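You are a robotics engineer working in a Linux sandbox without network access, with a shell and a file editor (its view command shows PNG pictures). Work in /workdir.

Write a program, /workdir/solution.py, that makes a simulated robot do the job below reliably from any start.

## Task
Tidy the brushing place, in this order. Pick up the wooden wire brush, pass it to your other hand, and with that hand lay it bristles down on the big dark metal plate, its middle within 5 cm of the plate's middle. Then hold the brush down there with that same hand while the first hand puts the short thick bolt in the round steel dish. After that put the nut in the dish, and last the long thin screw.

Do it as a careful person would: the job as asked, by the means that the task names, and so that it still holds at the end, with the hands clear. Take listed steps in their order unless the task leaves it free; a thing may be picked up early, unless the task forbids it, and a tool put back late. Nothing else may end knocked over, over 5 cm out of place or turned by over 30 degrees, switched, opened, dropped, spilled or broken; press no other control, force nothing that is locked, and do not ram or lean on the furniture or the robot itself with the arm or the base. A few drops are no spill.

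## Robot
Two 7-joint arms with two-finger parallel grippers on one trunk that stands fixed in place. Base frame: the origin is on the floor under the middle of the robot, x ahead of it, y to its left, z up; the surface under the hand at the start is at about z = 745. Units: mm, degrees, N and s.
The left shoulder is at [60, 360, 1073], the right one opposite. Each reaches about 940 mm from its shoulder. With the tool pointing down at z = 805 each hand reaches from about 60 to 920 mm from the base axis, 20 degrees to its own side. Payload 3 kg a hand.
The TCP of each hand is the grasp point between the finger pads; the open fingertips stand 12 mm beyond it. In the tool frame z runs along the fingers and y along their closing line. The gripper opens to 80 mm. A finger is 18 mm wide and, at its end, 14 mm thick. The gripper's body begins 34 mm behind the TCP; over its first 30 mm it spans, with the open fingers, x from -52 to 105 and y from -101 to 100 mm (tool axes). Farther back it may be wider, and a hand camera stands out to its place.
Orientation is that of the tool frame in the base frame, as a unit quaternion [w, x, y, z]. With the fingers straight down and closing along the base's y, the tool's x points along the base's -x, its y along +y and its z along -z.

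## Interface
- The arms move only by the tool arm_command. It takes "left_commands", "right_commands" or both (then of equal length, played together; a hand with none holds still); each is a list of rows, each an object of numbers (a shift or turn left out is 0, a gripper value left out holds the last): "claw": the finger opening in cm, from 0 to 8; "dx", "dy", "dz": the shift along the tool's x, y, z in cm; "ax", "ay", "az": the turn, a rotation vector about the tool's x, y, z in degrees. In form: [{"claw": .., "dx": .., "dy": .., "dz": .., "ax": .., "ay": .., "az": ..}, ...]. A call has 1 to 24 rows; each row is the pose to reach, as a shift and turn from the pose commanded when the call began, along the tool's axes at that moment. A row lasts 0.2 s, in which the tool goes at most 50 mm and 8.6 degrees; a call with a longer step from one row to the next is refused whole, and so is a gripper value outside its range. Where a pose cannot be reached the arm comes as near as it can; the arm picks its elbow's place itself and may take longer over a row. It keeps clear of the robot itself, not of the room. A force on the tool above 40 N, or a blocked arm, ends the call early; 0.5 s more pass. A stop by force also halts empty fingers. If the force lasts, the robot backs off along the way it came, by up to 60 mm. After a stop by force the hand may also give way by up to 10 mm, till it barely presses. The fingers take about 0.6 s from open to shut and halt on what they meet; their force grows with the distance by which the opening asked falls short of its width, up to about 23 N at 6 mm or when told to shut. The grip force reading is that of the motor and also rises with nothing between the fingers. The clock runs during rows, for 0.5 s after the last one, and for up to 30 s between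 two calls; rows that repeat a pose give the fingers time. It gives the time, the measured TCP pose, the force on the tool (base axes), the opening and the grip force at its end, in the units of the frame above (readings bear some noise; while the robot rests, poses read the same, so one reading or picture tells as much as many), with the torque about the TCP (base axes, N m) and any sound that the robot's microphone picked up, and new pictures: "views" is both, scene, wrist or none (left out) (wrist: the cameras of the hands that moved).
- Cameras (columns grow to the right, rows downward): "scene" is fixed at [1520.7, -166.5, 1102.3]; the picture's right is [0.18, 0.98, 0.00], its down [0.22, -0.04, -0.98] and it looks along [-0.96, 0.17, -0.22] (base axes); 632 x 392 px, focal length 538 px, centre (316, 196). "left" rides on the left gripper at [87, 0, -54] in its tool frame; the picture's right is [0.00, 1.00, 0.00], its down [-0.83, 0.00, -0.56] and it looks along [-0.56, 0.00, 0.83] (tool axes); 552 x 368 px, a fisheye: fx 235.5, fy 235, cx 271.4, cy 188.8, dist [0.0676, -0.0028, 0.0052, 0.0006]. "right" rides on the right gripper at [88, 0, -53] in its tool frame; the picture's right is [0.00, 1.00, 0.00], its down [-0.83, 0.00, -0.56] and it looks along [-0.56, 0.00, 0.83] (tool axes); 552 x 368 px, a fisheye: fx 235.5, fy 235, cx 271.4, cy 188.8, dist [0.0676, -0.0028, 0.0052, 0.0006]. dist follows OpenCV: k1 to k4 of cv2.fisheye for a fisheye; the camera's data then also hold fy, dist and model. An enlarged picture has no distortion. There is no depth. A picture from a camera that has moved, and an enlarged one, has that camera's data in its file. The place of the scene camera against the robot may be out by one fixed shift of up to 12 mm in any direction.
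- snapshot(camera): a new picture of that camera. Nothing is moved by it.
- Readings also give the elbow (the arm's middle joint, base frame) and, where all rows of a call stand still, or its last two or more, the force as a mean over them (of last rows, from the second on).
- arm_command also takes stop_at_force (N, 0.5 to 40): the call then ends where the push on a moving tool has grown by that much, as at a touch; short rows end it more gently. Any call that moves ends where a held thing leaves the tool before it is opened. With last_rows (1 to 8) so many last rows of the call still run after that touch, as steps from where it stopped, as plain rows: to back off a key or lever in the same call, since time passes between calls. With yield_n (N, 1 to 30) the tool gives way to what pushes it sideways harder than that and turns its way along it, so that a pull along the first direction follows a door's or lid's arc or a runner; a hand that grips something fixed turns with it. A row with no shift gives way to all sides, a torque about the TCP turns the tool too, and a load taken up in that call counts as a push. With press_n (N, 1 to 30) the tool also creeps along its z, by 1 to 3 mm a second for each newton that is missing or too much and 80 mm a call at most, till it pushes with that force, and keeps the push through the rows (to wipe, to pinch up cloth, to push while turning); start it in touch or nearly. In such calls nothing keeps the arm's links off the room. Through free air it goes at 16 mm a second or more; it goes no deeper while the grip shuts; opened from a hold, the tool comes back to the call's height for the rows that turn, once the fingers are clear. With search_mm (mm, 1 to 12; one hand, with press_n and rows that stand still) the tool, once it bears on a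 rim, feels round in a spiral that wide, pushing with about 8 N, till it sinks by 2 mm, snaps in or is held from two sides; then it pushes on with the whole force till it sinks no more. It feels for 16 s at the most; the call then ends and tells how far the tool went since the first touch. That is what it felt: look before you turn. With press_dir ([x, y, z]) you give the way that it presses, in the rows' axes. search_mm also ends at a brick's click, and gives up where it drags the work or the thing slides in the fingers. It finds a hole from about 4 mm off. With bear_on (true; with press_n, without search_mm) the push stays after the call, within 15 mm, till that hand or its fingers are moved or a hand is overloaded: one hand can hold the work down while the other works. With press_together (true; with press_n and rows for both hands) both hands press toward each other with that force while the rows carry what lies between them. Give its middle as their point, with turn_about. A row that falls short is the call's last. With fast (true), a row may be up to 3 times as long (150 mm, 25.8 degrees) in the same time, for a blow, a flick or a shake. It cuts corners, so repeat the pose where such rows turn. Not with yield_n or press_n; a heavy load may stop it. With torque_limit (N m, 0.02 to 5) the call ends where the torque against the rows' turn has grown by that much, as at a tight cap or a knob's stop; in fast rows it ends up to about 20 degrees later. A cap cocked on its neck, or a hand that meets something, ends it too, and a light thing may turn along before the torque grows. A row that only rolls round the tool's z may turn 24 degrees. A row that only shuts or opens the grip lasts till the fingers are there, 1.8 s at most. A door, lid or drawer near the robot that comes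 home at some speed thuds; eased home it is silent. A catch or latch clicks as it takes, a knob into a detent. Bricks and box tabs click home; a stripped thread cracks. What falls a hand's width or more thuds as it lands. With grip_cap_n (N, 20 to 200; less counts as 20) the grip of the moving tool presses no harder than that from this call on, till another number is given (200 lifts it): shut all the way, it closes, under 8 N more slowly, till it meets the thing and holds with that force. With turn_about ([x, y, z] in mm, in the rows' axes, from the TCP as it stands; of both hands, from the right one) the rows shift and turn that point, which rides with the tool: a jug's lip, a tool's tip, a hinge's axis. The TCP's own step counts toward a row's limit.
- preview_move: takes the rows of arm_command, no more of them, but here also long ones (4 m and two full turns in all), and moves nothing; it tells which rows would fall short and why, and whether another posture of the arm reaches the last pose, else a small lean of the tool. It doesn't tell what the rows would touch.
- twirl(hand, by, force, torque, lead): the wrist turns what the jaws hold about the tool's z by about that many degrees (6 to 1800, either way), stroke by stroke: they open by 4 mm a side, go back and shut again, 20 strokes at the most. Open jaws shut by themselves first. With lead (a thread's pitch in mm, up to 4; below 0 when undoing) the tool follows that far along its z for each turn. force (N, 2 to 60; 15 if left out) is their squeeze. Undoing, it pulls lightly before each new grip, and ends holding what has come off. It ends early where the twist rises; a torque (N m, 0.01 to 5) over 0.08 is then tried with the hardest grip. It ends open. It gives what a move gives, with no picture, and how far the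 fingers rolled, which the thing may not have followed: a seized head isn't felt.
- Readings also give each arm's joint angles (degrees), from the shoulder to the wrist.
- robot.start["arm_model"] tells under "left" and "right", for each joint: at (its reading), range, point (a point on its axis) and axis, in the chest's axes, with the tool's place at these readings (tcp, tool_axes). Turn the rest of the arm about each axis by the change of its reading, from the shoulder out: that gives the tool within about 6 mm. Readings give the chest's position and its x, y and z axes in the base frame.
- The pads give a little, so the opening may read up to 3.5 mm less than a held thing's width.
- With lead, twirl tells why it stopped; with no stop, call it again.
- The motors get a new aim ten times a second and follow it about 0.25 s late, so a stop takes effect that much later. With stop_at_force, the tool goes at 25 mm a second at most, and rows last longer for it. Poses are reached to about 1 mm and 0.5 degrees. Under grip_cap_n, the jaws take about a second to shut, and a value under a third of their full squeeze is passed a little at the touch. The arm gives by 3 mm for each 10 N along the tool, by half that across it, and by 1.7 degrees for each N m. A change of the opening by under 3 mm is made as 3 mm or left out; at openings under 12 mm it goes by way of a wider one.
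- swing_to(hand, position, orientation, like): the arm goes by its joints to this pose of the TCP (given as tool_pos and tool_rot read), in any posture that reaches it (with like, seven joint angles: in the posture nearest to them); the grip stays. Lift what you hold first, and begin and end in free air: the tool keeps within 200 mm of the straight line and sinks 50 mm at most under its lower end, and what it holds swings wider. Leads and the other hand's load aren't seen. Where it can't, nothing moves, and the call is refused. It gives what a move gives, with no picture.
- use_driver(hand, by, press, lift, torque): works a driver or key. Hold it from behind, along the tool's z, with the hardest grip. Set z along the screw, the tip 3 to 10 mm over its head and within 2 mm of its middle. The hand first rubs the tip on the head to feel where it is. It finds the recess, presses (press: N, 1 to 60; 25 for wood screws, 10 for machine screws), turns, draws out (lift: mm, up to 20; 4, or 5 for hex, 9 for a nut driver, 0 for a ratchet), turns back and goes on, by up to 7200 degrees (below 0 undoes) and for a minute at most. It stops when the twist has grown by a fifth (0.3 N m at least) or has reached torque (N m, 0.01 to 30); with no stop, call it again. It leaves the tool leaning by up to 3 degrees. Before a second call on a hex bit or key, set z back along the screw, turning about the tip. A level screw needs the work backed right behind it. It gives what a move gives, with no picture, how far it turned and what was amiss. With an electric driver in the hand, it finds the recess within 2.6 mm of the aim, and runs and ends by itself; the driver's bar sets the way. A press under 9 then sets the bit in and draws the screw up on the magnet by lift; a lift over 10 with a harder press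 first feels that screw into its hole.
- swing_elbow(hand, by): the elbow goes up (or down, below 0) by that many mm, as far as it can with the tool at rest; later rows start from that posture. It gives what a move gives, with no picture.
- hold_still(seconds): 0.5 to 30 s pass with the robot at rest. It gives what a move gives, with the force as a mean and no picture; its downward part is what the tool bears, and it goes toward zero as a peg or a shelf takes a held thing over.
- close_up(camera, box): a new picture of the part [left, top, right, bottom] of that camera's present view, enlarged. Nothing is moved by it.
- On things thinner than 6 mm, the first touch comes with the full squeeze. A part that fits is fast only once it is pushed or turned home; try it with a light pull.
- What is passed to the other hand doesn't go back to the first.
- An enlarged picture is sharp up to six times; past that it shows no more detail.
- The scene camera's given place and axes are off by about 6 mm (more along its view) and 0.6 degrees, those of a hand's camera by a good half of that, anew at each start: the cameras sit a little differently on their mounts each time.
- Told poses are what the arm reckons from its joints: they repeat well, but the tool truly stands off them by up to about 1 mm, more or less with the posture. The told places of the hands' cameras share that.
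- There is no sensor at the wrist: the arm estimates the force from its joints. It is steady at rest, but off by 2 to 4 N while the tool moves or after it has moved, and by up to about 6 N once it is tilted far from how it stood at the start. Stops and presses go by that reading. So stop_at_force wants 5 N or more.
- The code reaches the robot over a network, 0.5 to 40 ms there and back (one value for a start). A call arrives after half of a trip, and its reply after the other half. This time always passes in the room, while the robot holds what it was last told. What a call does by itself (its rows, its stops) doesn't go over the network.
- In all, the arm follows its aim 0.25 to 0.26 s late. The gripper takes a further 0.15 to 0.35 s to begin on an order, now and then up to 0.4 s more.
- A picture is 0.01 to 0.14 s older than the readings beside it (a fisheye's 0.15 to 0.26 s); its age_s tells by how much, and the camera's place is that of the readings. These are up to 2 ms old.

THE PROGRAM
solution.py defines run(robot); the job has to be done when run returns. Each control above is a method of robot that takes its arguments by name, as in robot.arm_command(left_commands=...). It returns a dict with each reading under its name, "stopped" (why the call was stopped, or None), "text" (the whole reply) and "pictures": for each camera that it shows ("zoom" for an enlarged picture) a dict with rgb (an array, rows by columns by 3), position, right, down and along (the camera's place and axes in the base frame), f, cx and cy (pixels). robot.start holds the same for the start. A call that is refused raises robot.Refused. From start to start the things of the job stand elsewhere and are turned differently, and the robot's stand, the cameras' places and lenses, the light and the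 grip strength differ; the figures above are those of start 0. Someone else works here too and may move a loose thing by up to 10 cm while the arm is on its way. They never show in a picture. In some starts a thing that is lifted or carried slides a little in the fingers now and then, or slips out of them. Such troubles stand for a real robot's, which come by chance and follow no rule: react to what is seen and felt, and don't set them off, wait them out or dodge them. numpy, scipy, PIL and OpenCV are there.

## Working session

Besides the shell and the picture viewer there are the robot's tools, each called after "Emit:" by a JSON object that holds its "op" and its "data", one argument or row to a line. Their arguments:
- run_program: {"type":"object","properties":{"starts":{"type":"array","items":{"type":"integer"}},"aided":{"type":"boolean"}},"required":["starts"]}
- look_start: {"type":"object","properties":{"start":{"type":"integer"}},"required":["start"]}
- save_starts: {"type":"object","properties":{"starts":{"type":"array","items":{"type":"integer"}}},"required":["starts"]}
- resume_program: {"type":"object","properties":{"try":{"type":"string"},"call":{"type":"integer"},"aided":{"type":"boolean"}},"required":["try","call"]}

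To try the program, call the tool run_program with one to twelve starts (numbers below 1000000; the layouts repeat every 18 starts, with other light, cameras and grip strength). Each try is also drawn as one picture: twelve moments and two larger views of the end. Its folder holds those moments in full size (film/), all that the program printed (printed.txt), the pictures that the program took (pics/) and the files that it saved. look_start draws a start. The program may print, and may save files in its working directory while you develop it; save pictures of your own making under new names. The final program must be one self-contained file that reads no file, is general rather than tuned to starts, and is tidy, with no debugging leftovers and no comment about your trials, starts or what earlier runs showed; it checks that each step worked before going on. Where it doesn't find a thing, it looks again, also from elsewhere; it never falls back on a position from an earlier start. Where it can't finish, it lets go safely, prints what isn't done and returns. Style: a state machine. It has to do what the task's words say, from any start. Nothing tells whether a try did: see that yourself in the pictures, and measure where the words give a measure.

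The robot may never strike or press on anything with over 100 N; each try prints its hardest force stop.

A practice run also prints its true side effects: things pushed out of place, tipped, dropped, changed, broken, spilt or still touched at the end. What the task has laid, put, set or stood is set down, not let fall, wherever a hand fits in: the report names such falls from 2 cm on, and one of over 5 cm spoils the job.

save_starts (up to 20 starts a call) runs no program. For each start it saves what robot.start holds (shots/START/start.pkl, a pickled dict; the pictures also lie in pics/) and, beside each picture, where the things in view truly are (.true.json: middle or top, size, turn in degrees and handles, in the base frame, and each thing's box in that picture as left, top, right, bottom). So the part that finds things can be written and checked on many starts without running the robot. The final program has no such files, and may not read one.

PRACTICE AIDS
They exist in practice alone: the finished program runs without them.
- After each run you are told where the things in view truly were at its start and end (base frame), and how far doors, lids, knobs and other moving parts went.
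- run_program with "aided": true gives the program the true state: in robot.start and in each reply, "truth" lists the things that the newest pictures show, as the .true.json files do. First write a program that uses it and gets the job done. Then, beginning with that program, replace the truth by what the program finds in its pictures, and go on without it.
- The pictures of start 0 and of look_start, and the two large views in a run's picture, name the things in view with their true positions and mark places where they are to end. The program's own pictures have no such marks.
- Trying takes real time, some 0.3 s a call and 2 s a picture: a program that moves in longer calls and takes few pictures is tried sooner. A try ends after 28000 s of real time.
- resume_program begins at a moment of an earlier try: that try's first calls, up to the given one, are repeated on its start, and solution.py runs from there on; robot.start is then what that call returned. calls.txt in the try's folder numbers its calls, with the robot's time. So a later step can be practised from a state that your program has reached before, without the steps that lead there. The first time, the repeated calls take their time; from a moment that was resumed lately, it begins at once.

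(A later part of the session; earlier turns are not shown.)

```bash
cd /workdir && cat src/d_see.py; cat dev/tail.py dev/drop.py dev/build.sh dev/sub.py dev/lib.py dev/mont.py
```

```text
# -------------------------------------------------------------------- seeing

def climb(score, start, steps):
    """The values near the start at which the score is highest, and that score."""
    simplex = np.vstack([start, start + np.diag(steps)])
    best = optimize.minimize(lambda values: -score(values), start, method="Nelder-Mead",
                             options={"initial_simplex": simplex, "xatol": 0.1, "fatol": np.inf})
    return best.x, -best.fun


def fill_hull(canvas, corners, value):
    hull = cv2.convexHull(np.round(np.clip(corners, -1e4, 1e4) * 16).astype(np.int32))
    cv2.fillConvexPoly(canvas, hull, value, shift=4)


def grown(mask, cells):
    return cv2.dilate(mask.astype(np.uint8), np.ones((2 * cells + 1, 2 * cells + 1))) > 0


def square_grid(half, cell):
    steps = np.arange(-half // cell, half // cell + 1) * cell
    return np.dstack(np.broadcast_arrays(steps, steps[:, None], 0.0))


class View:
    """A picture from a hand's camera; its tones are logarithms of colour against the bench's."""

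    def __init__(self, picture, hand, opening, mount_error=(0, 0, 0), bench_tone=0.0):
        self.picture, self.hand = picture, hand
        self.eye = picture["position"] + hand.R @ mount_error
        rgb = picture["rgb"].astype(np.float32)
        self.tones = np.log(cv2.GaussianBlur(rgb, (0, 0), 0.7) + 4) - np.float32(bench_tone)
        grey = np.log(rgb.mean(axis=2) + 10)
        detail = np.abs(cv2.GaussianBlur(grey, (0, 0), 0.6) - cv2.GaussianBlur(grey, (0, 0), 1.5))
        self.roughness = cv2.medianBlur(cv2.blur(detail, (3, 3)), 5)

        patches, _ = ndimage.label(rgb.max(axis=2) < 8)
        corners = patches[[0, 0, -1, -1], [0, -1, 0, -1]]
        hidden = np.isin(patches, corners[corners > 0]).astype(np.uint8)
        for side in (1, -1):
            fill_hull(hidden, self.pixels(hand.place(finger_points(opening) * [1, side, 1])), 1)
        hidden[BODY_ROW:] = 1
        self.clear = (~grown(hidden, 4)).astype(np.float32)

    def pixels(self, points):
        picture = self.picture
        x, y, z = ((points - self.eye) @ picture[axis] for axis in ("right", "down", "along"))
        radius = np.hypot(x, y) + 1e-9
        angle = np.minimum(np.arctan2(radius, z), 1.5)
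        scale = angle * np.polyval([*picture["dist"][::-1], 1], angle ** 2) / radius
        return np.stack([picture["cx"] + picture["f"] * x * scale,
                         picture["cy"] + picture["fy"] * y * scale], axis=-1)

    def level_map(self, z, cell):
        """A map of all that is near enough to be made out at this height."""
        way = self.picture["along"]
        middle = self.eye + way * (z - self.eye[2]) / way[2]
        return Map(self, Pose(middle, LEVEL), min(600, 2 * (self.eye[2] - BENCH_Z)), cell)

    def mount_error(self):
        """How far the camera sits off its told place, from where it sees the open finger pads."""
        value = self.picture["rgb"].max(axis=2).astype(np.float32)
        shade = np.log(cv2.GaussianBlur(value, (0, 0), 1) + 10)
        outlines = np.stack([PAD_OUTLINE, PAD_OUTLINE[::-1] * [1, -1, 1]])

        def contrast(error, width):
            corners = self.pixels(self.hand.place(outlines - error))
            edges = np.roll(corners, -1, axis=1) - corners
            outward = width * normalized(edges[..., ::-1] * [1, -1])
            spots = corners + np.linspace(0.1, 0.9, 6)[:, None, None, None] * edges
            outside, inside = (ndimage.map_coordinates(shade, side.T[::-1], order=1).T
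                               for side in (spots + outward, spots - outward))
            return np.average(np.clip(outside - inside, -0.6, 0.9).mean(axis=0),
                              weights=np.linalg.norm(edges, axis=-1))

        error = max(box_points([(-12, 12)] * 3, [9] * 3), key=lambda error: contrast(error, 4))
        for width in (3, 1.5):
            error, sharpness = climb(lambda error: contrast(error, width), error, [width / 2] * 3)
        return error if sharpness > 0.35 else np.zeros(3)

    def bench_tone(self):
        """The bench's colour: it is the warmest thing that fills much of the view."""
        chart = Map(self, Pose(at_height(self.eye, BENCH_Z) + [150, 0, 0], LEVEL), 350, 5.0)
        warm = chart.seen & (chart.warmth > np.percentile(chart.warmth[chart.seen], 60))
        return np.median(chart.tones[warm], axis=0)


class Map:
    """What a view shows of a square in the x-y plane of a pose, cell by cell."""

    def __init__(self, view, plane, half, cell):
        self.eye, self.plane, self.cell = view.eye, plane, cell
        grid = square_grid(half, cell)
        self.corner, self.points = grid[0, 0], plane.place(grid)
        pixels = view.pixels(self.points).astype(np.float32)
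        self.tones, self.roughness, clear = (cv2.remap(image, pixels, None, cv2.INTER_LINEAR)
                                             for image in (view.tones, view.roughness, view.clear))
        self.seen = clear > 0.99
        red, self.brightness, blue = self.tones.transpose(2, 0, 1)
        self.redness, self.warmth = red - self.brightness, red - blue
        self.wood = self.seen & (self.redness > 0.07) & (self.redness < 0.42)
        self.grey = self.seen & ~self.wood & (self.warmth < -0.1)
        self.bare = self.seen & ~self.wood & ~self.grey

    def cells(self, points):
        """Where these points appear on the map."""
        local = self.plane.inverse()
        eye, rays = local.place(self.eye), (points - self.eye) @ local.R.T
        return (eye - rays * (eye[2] / rays[:, 2:]) - self.corner)[:, :2] / self.cell

    def dark(self, contrast):
        """The cells that are so much darker than what lies around them."""
        disc = cv2.getStructuringElement(cv2.MORPH_ELLIPSE, [int(25 / self.cell) | 1] * 2)
        ground = cv2.morphologyEx(np.where(self.seen, self.brightness, -9), cv2.MORPH_CLOSE, disc)
        return self.seen & (ground - self.brightness > contrast)

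    def patches(self, mask, least_area):
        """The mask's patches, largest first, each as its cells, a pose along it and its length."""
        labels, _ = ndimage.label(mask)
        areas = np.bincount(labels[mask], minlength=1) * self.cell ** 2
        for label in sorted(np.flatnonzero(areas > least_area), key=lambda label: -areas[label]):
            cells = labels == label
            middle = self.points[cells].mean(axis=0)
            axis = np.linalg.eigh(np.cov(self.points[cells].T))[1][:, -1]
            reach = (self.points[cells] - middle) @ axis
            pose = Pose(middle + axis * (reach.max() + reach.min()) / 2, axes(heading_of(axis)))
            yield cells, pose, np.ptp(reach) + self.cell

    def find_grey(self, beyond, border, yaws=(0,)):
        """The pose in which a shape best covers grey with bare bench around it, if any does.

        The shape is given by a function that tells how far points lie beyond its outline.
        """
        size = int(border / self.cell)
        bench = cv2.morphologyEx(self.bare.astype(np.uint8), cv2.MORPH_OPEN, np.ones((size, size)))
        if not bench.any():
            return None
        fill_hull(bench, np.argwhere(bench)[:, ::-1], 1)
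        evidence = (self.grey * bench).astype(np.float32) - self.bare
        best, best_score = None, 0.5
        for yaw in yaws:
            distance = beyond(square_grid(300, self.cell) @ axes(yaw))
            inside, around = distance < 0, (distance >= 0) & (distance < border)
            kernel = (inside / inside.sum() - around / around.sum()) / 2
            scores = cv2.filter2D(evidence, -1, kernel, borderType=cv2.BORDER_CONSTANT)
            if scores.max() > best_score:
                best_score = scores.max()
                best = Pose(self.points.reshape(-1, 3)[scores.argmax()], axes(yaw))
        DEBUG['grey'] = best_score
        return best


class BrushMatch:
    """Tells how well a pose of the brush explains the wood and the bristles on a map."""

    def __init__(self, chart):
        self.chart = chart
        bristly = ~chart.wood & (chart.roughness > 3 * np.median(chart.roughness[chart.seen]))
        self.wood_gain = (2.0 * chart.wood - 1) * chart.seen
        self.bristle_gain = (bristly - 0.5) * chart.seen

    def drawn(self, brush):
        """The map with 1 where wood and 2 where bristles would show."""
        canvas = np.zeros(self.chart.seen.shape, np.uint8)
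        layers = [(BRISTLE_POINTS, 2)] + [(piece, 1) for piece in WOOD_PIECES]
        from_below = brush.inverse().place(self.chart.eye)[2] < -WOOD_HALF_THICKNESS
        for points, value in layers[::-1] if from_below else layers:
            fill_hull(canvas, self.chart.cells(brush.place(points)), value)
        return canvas

    def score(self, brush):
        canvas = self.drawn(brush)
        return self.wood_gain[canvas == 1].sum() + self.bristle_gain[canvas == 2].sum()

    def overlap(self, brush):
        """The share that the expected and the seen wood have in common."""
        expected = (self.drawn(brush) == 1) & self.chart.seen
        return (expected & self.chart.wood).sum() / max((expected | self.chart.wood).sum(), 1)

    def best(self, moved, steps):
        """The best of the poses that a function of three values gives."""
        return moved(*climb(lambda values: self.score(moved(*values)), np.zeros(3), steps)[0])

    def slid(self, brush):
        """The best pose that the brush comes to by sliding on the level."""
        return self.best(lambda x, y, yaw: Pose(brush.p + axes(brush.heading) @ [x, y, 0],
                                                axes(yaw) @ brush.R), [5, 3, 1])


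def find_plate(view, bench):
    return view.level_map(PLATE_Z, 5.0).find_grey(beyond_plate, 30, range(0, 180, 3))


def find_dish(view, bench):
    return view.level_map(DISH_RIM_Z, 2.0).find_grey(beyond_dish, 15)


def find_brush(view, bench):
    """The brush, standing on its bristles or lying on a side or on its back."""
    chart = view.level_map(BENCH_Z + 30, 2.0)
    for _, patch, length in itertools.islice(chart.patches(grown(chart.wood, 1), 1500), 3):
        match, fits = BrushMatch(Map(view, patch, 220, 1.0)), []
        ray, unseen = patch.p - view.eye, max(0, np.ptp(BRUSH_OUTLINE[:, 0]) - length)
        for turn, roll in itertools.product((0, 180), (0, ROLL_ON_SIDE, -ROLL_ON_SIDE, 180)):
            yaw = patch.heading + turn
            brush = bench.resting_brush(patch.p, yaw, roll)
            middle = view.eye + ray * (brush.p[2] - view.eye[2]) / ray[2]
            brush = match.slid(Pose(middle + along(yaw) * unseen / 2, brush.R))
            fits.append(match.slid(bench.resting_brush(brush.p, brush.heading, roll)))
        brush = max(fits, key=match.score)
        DEBUG['brush'] = (match.overlap(brush), [round(match.score(f)) for f in fits], match, brush)
        if match.overlap(brush) > 0.6:
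            return brush
    return None


def find_brush_near(view, brush):
    """The brush that lies right under the hand, or None if it is no longer about there."""
    match = BrushMatch(Map(view, Pose(at_height(view.hand.p, brush.p[2]), LEVEL), 110, 0.75))
    seen = match.slid(brush)
    DEBUG['near'] = (match.overlap(seen), match, seen)
    return seen if match.overlap(seen) > 0.7 and level_distance(seen.p, brush.p) < 15 else None


def find_held_brush(view, brush, held, free):
    """The brush, which may have slid and swung in the other hand, from the end that is free."""
    towards_free = math.copysign(1, free - held)
    match = BrushMatch(Map(view, brush @ Pose([held + 130 * towards_free, 0, 0], LEVEL), 110, 0.75))
    pivot = Pose([held, 0, 0], LEVEL)
    seen = match.best(lambda x, z, swing: brush @ pivot @ Pose([x, 0, z], axes(0, swing)) @ pivot.inverse(),
                      [3, -3, 3])
    DEBUG['held'] = (match.overlap(seen), match, seen)
    return seen if match.overlap(seen) > 0.7 else None


def find_parts(view, bench):
    """The small parts that lie on the bare bench, with their poses."""
    chart = view.level_map(BENCH_Z + 4, 1.0)
    candidates = []
    for cells, pose, length in chart.patches(chart.dark(0.5), 60):
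        lighter = chart.brightness > np.median(chart.brightness[cells]) + 0.4
        alone = (chart.bare & lighter)[grown(cells, 7) & ~grown(cells, 3)].mean()
        if alone > 0.6 and chart.seen[grown(cells, 3)].all() and bench.floor(pose.p, 10) == BENCH_Z:
            candidates += [(alone, part, pose) for part in PARTS
                           if part.seen_lengths[0] < length < part.seen_lengths[1]
                           and cells.sum() / length < 2 * part.thickness]
    return {part: pose for _, part, pose in sorted(candidates, key=lambda candidate: candidate[0])}


def dish_contents(view, dish):
    """A map of the dish's floor that is true where something black lies."""
    chart = Map(view, Pose(at_height(dish.p, DISH_FLOOR_Z + 4), LEVEL), DISH_FLOOR_RADIUS, 1.0)
    on_floor = np.linalg.norm((chart.points - dish.p)[..., :2], axis=-1) < DISH_FLOOR_RADIUS
    DEBUG['contents'] = chart
    return on_floor & chart.dark(0.62)


def has_gained(contents, before, part):
    """Whether the part has been added to the dish's contents, which may also have rolled about."""
    gain = (contents & ~grown(before, 3)).sum() - (before & ~grown(contents, 3)).sum()
    return gain > 0.3 * part.length * part.thickness


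FINDERS = {PLATE: find_plate, DISH: find_dish, BRUSH: find_brush}


class Hand(Arm):
    """An arm that can look: it knows how its camera sits and how that shows the bench."""

    def __init__(self, link, side):
        super().__init__(link, side)
        picture = link.readings["pictures"][side]
        raw = View(picture, self.pose, self.opening)
        self.calibration = raw.mount_error(), raw.bench_tone()
        self.last_view = View(picture, self.pose, self.opening, *self.calibration)

    def view(self):
        self.link.call("hold_still", seconds=0.5)
        picture = self.link.call("snapshot", camera=self.side)["pictures"][self.side]
        self.last_view = View(picture, self.pose, self.opening, *self.calibration)
        return self.last_view

    def look_at(self, target, look):
        """View a place as steeply as the look and the arm allow, with the fingers out of the way."""
        bearing = self.bearing(target)
        for slant in range(look.slant, 60, 6):
            R = tool_axes(bearing + 180, slant + 8 - CAMERA_TILT)
            pose = Pose(target + axes(bearing, -slant) @ (UP * look.distance) - R @ CAMERA_IN_TOOL, R)
            if self.spare(pose) > 20:
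                self.travel(pose, opening=None if self.holding else FULL_OPENING, slack=60)
                return self.view()
        return None


# ======== development logging
DEBUG={}
_LOG=open('log.txt','w')
np.set_printoptions(precision=1,suppress=True,linewidth=200)
def log(*a): _LOG.write(' '.join(str(x) for x in a)+'\n'); _LOG.flush()
NAMES={PLATE:'cast plate',DISH:'steel parts dish',BRUSH:'wire brush',BOLT:'short bolt',NUT:'steel nut',SCREW:'75 mm screw'}
TRUTH={}; LINK=[]
def true_brush():
    t=TRUTH['wire brush']; c=np.array(t['centre']); h=np.array(t['handles'][0]); d=c-h
    if t['tilt']<45:
        pitch=math.degrees(math.asin(np.clip((h[2]-c[2]-13)/76,-1,1))); R=axes(t['yaw'],pitch,0)
    else:
        u=along(t['yaw']); R=axes(t['yaw'],0,np.sign(d@np.cross(UP,u))*t['tilt'])
    return Pose(c+9.5*R[:,2],R)
def err(thing,p):
    t=TRUTH.get(NAMES[thing])
    if p is None: return 'NONE'
    s=f'{p.p} {p.angles}'
    if t is None: return s
    if thing is BRUSH:
        e=true_brush().inverse()@p; return s+f' ERR {e.p} {e.angles} tilt {t["tilt"]}'
    return s+f' ERR {(p.p-t["centre"])[:2]}'
_call=Link.call
def call(self,control,**kw):
    r=_call(self,control,**kw); LINK[:]=[self]
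    for t in r.get('truth',[]): TRUTH[t['name']]=t
    if r.get('stopped'): log('     stop:',r['stopped'][:90],'F',r['left_wrist_force'],r['right_wrist_force'])
    if r.get('sound'): log('     sound:',r['sound'])
    return r
Link.call=call
_spot=Job.spot
def spot(self,hand,thing):
    DEBUG.clear(); p=_spot(self,hand,thing); x=''
    if 'grey' in DEBUG: x=f'{DEBUG["grey"]:.2f}'
    if 'brush' in DEBUG: x=f'{DEBUG["brush"][0]:.2f} {sorted(DEBUG["brush"][1])[::-1][:2]}'
    log('   spot',hand.side[0],thing.name,err(thing,p),x); return p
Job.spot=spot
def wrap(name,thing,key):
    f=globals()[name]
    def g(*a):
        p=f(*a); d=DEBUG.get(key); log('  ',name,err(thing,p),round(float(d[0] if isinstance(d,tuple) else d or 0),2)); return p
    globals()[name]=g
wrap('find_brush_near',BRUSH,'near'); wrap('find_held_brush',BRUSH,'held'); wrap('find_dish',DISH,'grey')
_dc=dish_contents
def dish_contents(v,d):
    m=_dc(v,d); log('   contents',m.sum(),[int(c.sum()) for c,_,_ in DEBUG['contents'].patches(m,10)]); return m
_move=Arm.move
def move(self,*g,**k):
    try: return _move(self,*g,**k)
    except Trouble as e:
        log('   move failed',self.side,'goal',g[-1].p,g[-1].angles,'at',self.pose.p,self.pose.angles,'spare',round(self.spare(g[-1])),self.link.readings[self.side+'_joint angles']); raise
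Arm.move=move
_touch=Arm.touch
def touch(self,*a,**k):
    r=_touch(self,*a,**k); log('   touch',self.side,None if r is None else round(r,1),self.pose.p,'w',self.opening); return r
Arm.touch=touch
def wrap_state(name):
    f=getattr(Job,name)
    def g(self):
        r=self.first.link.readings; log(f"{r['t']:.0f}s",name.upper(),'wR',r['right_grip_width'],'wL',r['left_grip_width'],'FL',r['left_wrist_force'],'brush',*( [TRUTH['wire brush'][k] for k in('centre','yaw','tilt')] if 'wire brush' in TRUTH else []))
        try: return f(self)
        except (Trouble,Stuck) as e: log('  !!',type(e).__name__,e); raise
    setattr(Job,name,g)
for _s in State:
    if _s is not State.DONE: wrap_state(_s.name.lower())
_run=run
def run(robot):
    for t in robot.start.get('truth',[]): TRUTH[t['name']]=t
    _run(robot)


# ======== development: topple the brush on purpose
_carry_brush=Job.carry_brush; DROPS={}
def carry_brush(self,hand,goal):
    if 'rng' not in DROPS: DROPS['rng']=np.random.default_rng(int(abs(self.first.link.robot.start['left_tool_pos'][0]*1000+self.first.link.robot.start['right_tool_pos'][1]*10))+SEED)
    rng=DROPS['rng']
    if DROPS.get(hand.side,0)>=1: return _carry_brush(self,hand,goal)
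    DROPS[hand.side]=DROPS.get(hand.side,0)+1
    brush=hand.pose@self.hold.inverse(); z=BENCH_Z+85
    stops=[Pose(brush.p,axes(brush.heading)).raised_to(z)@self.hold,goal.raised_to(z)@self.hold]
    hand.carry(stops[0]); path=hand.path(stops[1:],25,6); at=path[int(rng.uniform(0,len(path)))]
    hand.carry(at)
    for roll in rng.permutation([-42,42]):
        tilted=(at@self.hold.inverse())@Pose([0,0,0],axes(0,0,roll))@self.hold
        if hand.reaches(tilted) and self.bench.is_free(tilted.place(hand_points(60)),3): hand.follow(hand.path([tilted],25,6)); break
    log('  DROP',hand.side,hand.pose.p,hand.pose.angles)
    self.bench[BRUSH]=hand.pose@self.hold.inverse()
    hand.set_opening(56); hand.follow(hand.path([at.shifted(UP*60)],25,6))
    raise Trouble('dropped on purpose')
Job.carry_brush=carry_brush
Job.hold_down=lambda self: State.DONE
SEED=0
#!/bin/bash
# build.sh [dev files...]: with no argument the final program
cd /workdir
if [ $# -eq 0 ]; then cat src/[a-e]_*.py | grep -v 'DEBUG\[' > solution.py; else cat src/[a-e]_*.py "$@" > solution.py; fi
python3 -m py_compile solution.py && wc -l solution.py
def sub(f,a,b,n=1):
    s=open(f).read(); assert s.count(a)>=1,(f,a); s=s.replace(a,b) if n==0 else s.replace(a,b,n); open(f,'w').write(s)
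A,B,C,D,E,T='src/a_head.py','src/b_geom.py','src/c_arm.py','src/d_see.py','src/e_job.py','dev/tail.py'
import sys,glob,json,pickle
sys.path.insert(0,'/workdir/dev')
DEBUG={}
for _f in sorted(glob.glob('/workdir/src/[a-e]_*.py')): exec(compile(open(_f).read(),_f,'exec'))
from cam import shot,load
from mont import mont
np.set_printoptions(precision=1,suppress=True,linewidth=170)
def hand_of(d,c):
    w,x,y,z=d[c+'_tool_rot']; return Pose(d[c+'_tool_pos'],Rotation.from_quat([x,y,z,w]).as_matrix())
def arrays(p): return {k:(np.array(v) if isinstance(v,(list,tuple)) else v) for k,v in p.items()}
def calib(d,c):
    v=View(arrays(d['pictures'][c]),hand_of(d,c),80); return v.mount_error(),v.bench_tone()
def start_view(s,c,cache={}):
    d,th=shot(s)
    try: cal=pickle.load(open(f'/tmp/cal_{s}_{c}.pkl','rb'))
    except FileNotFoundError: cal=calib(d,c); pickle.dump(cal,open(f'/tmp/cal_{s}_{c}.pkl','wb'))
    return View(arrays(d['pictures'][c]),hand_of(d,c),80,*cal),th,cal
def hand_from_pic(p,d,c):
    p0=arrays(d['pictures'][c]); h0=hand_of(d,c)
    F=lambda q: Pose(q['position'],np.column_stack([q['right'],q['down'],q['along']]))
    return F(p)@F(p0).inverse()@h0
def run_view(folder,name,opening):
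    s=int(folder.split('start')[1]); c=name.split('_')[1]; p=load(f'{folder}/pics/{name}'); d,_=shot(s)
    return View(p,hand_from_pic(p,d,c),opening,*start_view(s,c)[2])
def overlay(v):
    im=v.picture['rgb'].copy(); e=cv2.Canny(v.clear*255,50,100)>0; im[e]=(255,0,0); return im
def show_match(match,brush):
    t=match.chart; im=np.clip(np.exp(t.tones)*170,0,255).astype(np.uint8); c=match.drawn(brush)
    a=im.copy(); a[~t.seen]//=3
    for val,col in((1,(255,255,0)),(2,(0,255,255))): a[cv2.Canny((c==val).astype(np.uint8)*255,50,100)>0]=col
    b=np.zeros_like(im); b[...,0]=t.wood*255; b[...,2]=np.clip(t.roughness*255/0.044,0,255); b[...,1]=(match.bristle_gain>0)*120
    return np.hstack([a,b])
import sys
from PIL import Image
def mont(files,out,cols=3,scale=1.0):
    a=[Image.open(f).convert('RGB') if isinstance(f,str) else Image.fromarray(f) for f in files]
    w=max(i.width for i in a);h=max(i.height for i in a); rows=(len(a)+cols-1)//cols
    W=Image.new('RGB',(w*cols,h*rows))
    for k,i in enumerate(a): W.paste(i,(w*(k%cols),h*(k//cols)))
    if scale!=1: W=W.resize((int(W.width*scale),int(W.height*scale)),Image.LANCZOS)
    W.save(out)
if __name__=='__main__':
    d=sys.argv[1]; mont([f'{d}/pics/{n}.png' for n in sys.argv[2:]],'/tmp/v.png')
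```

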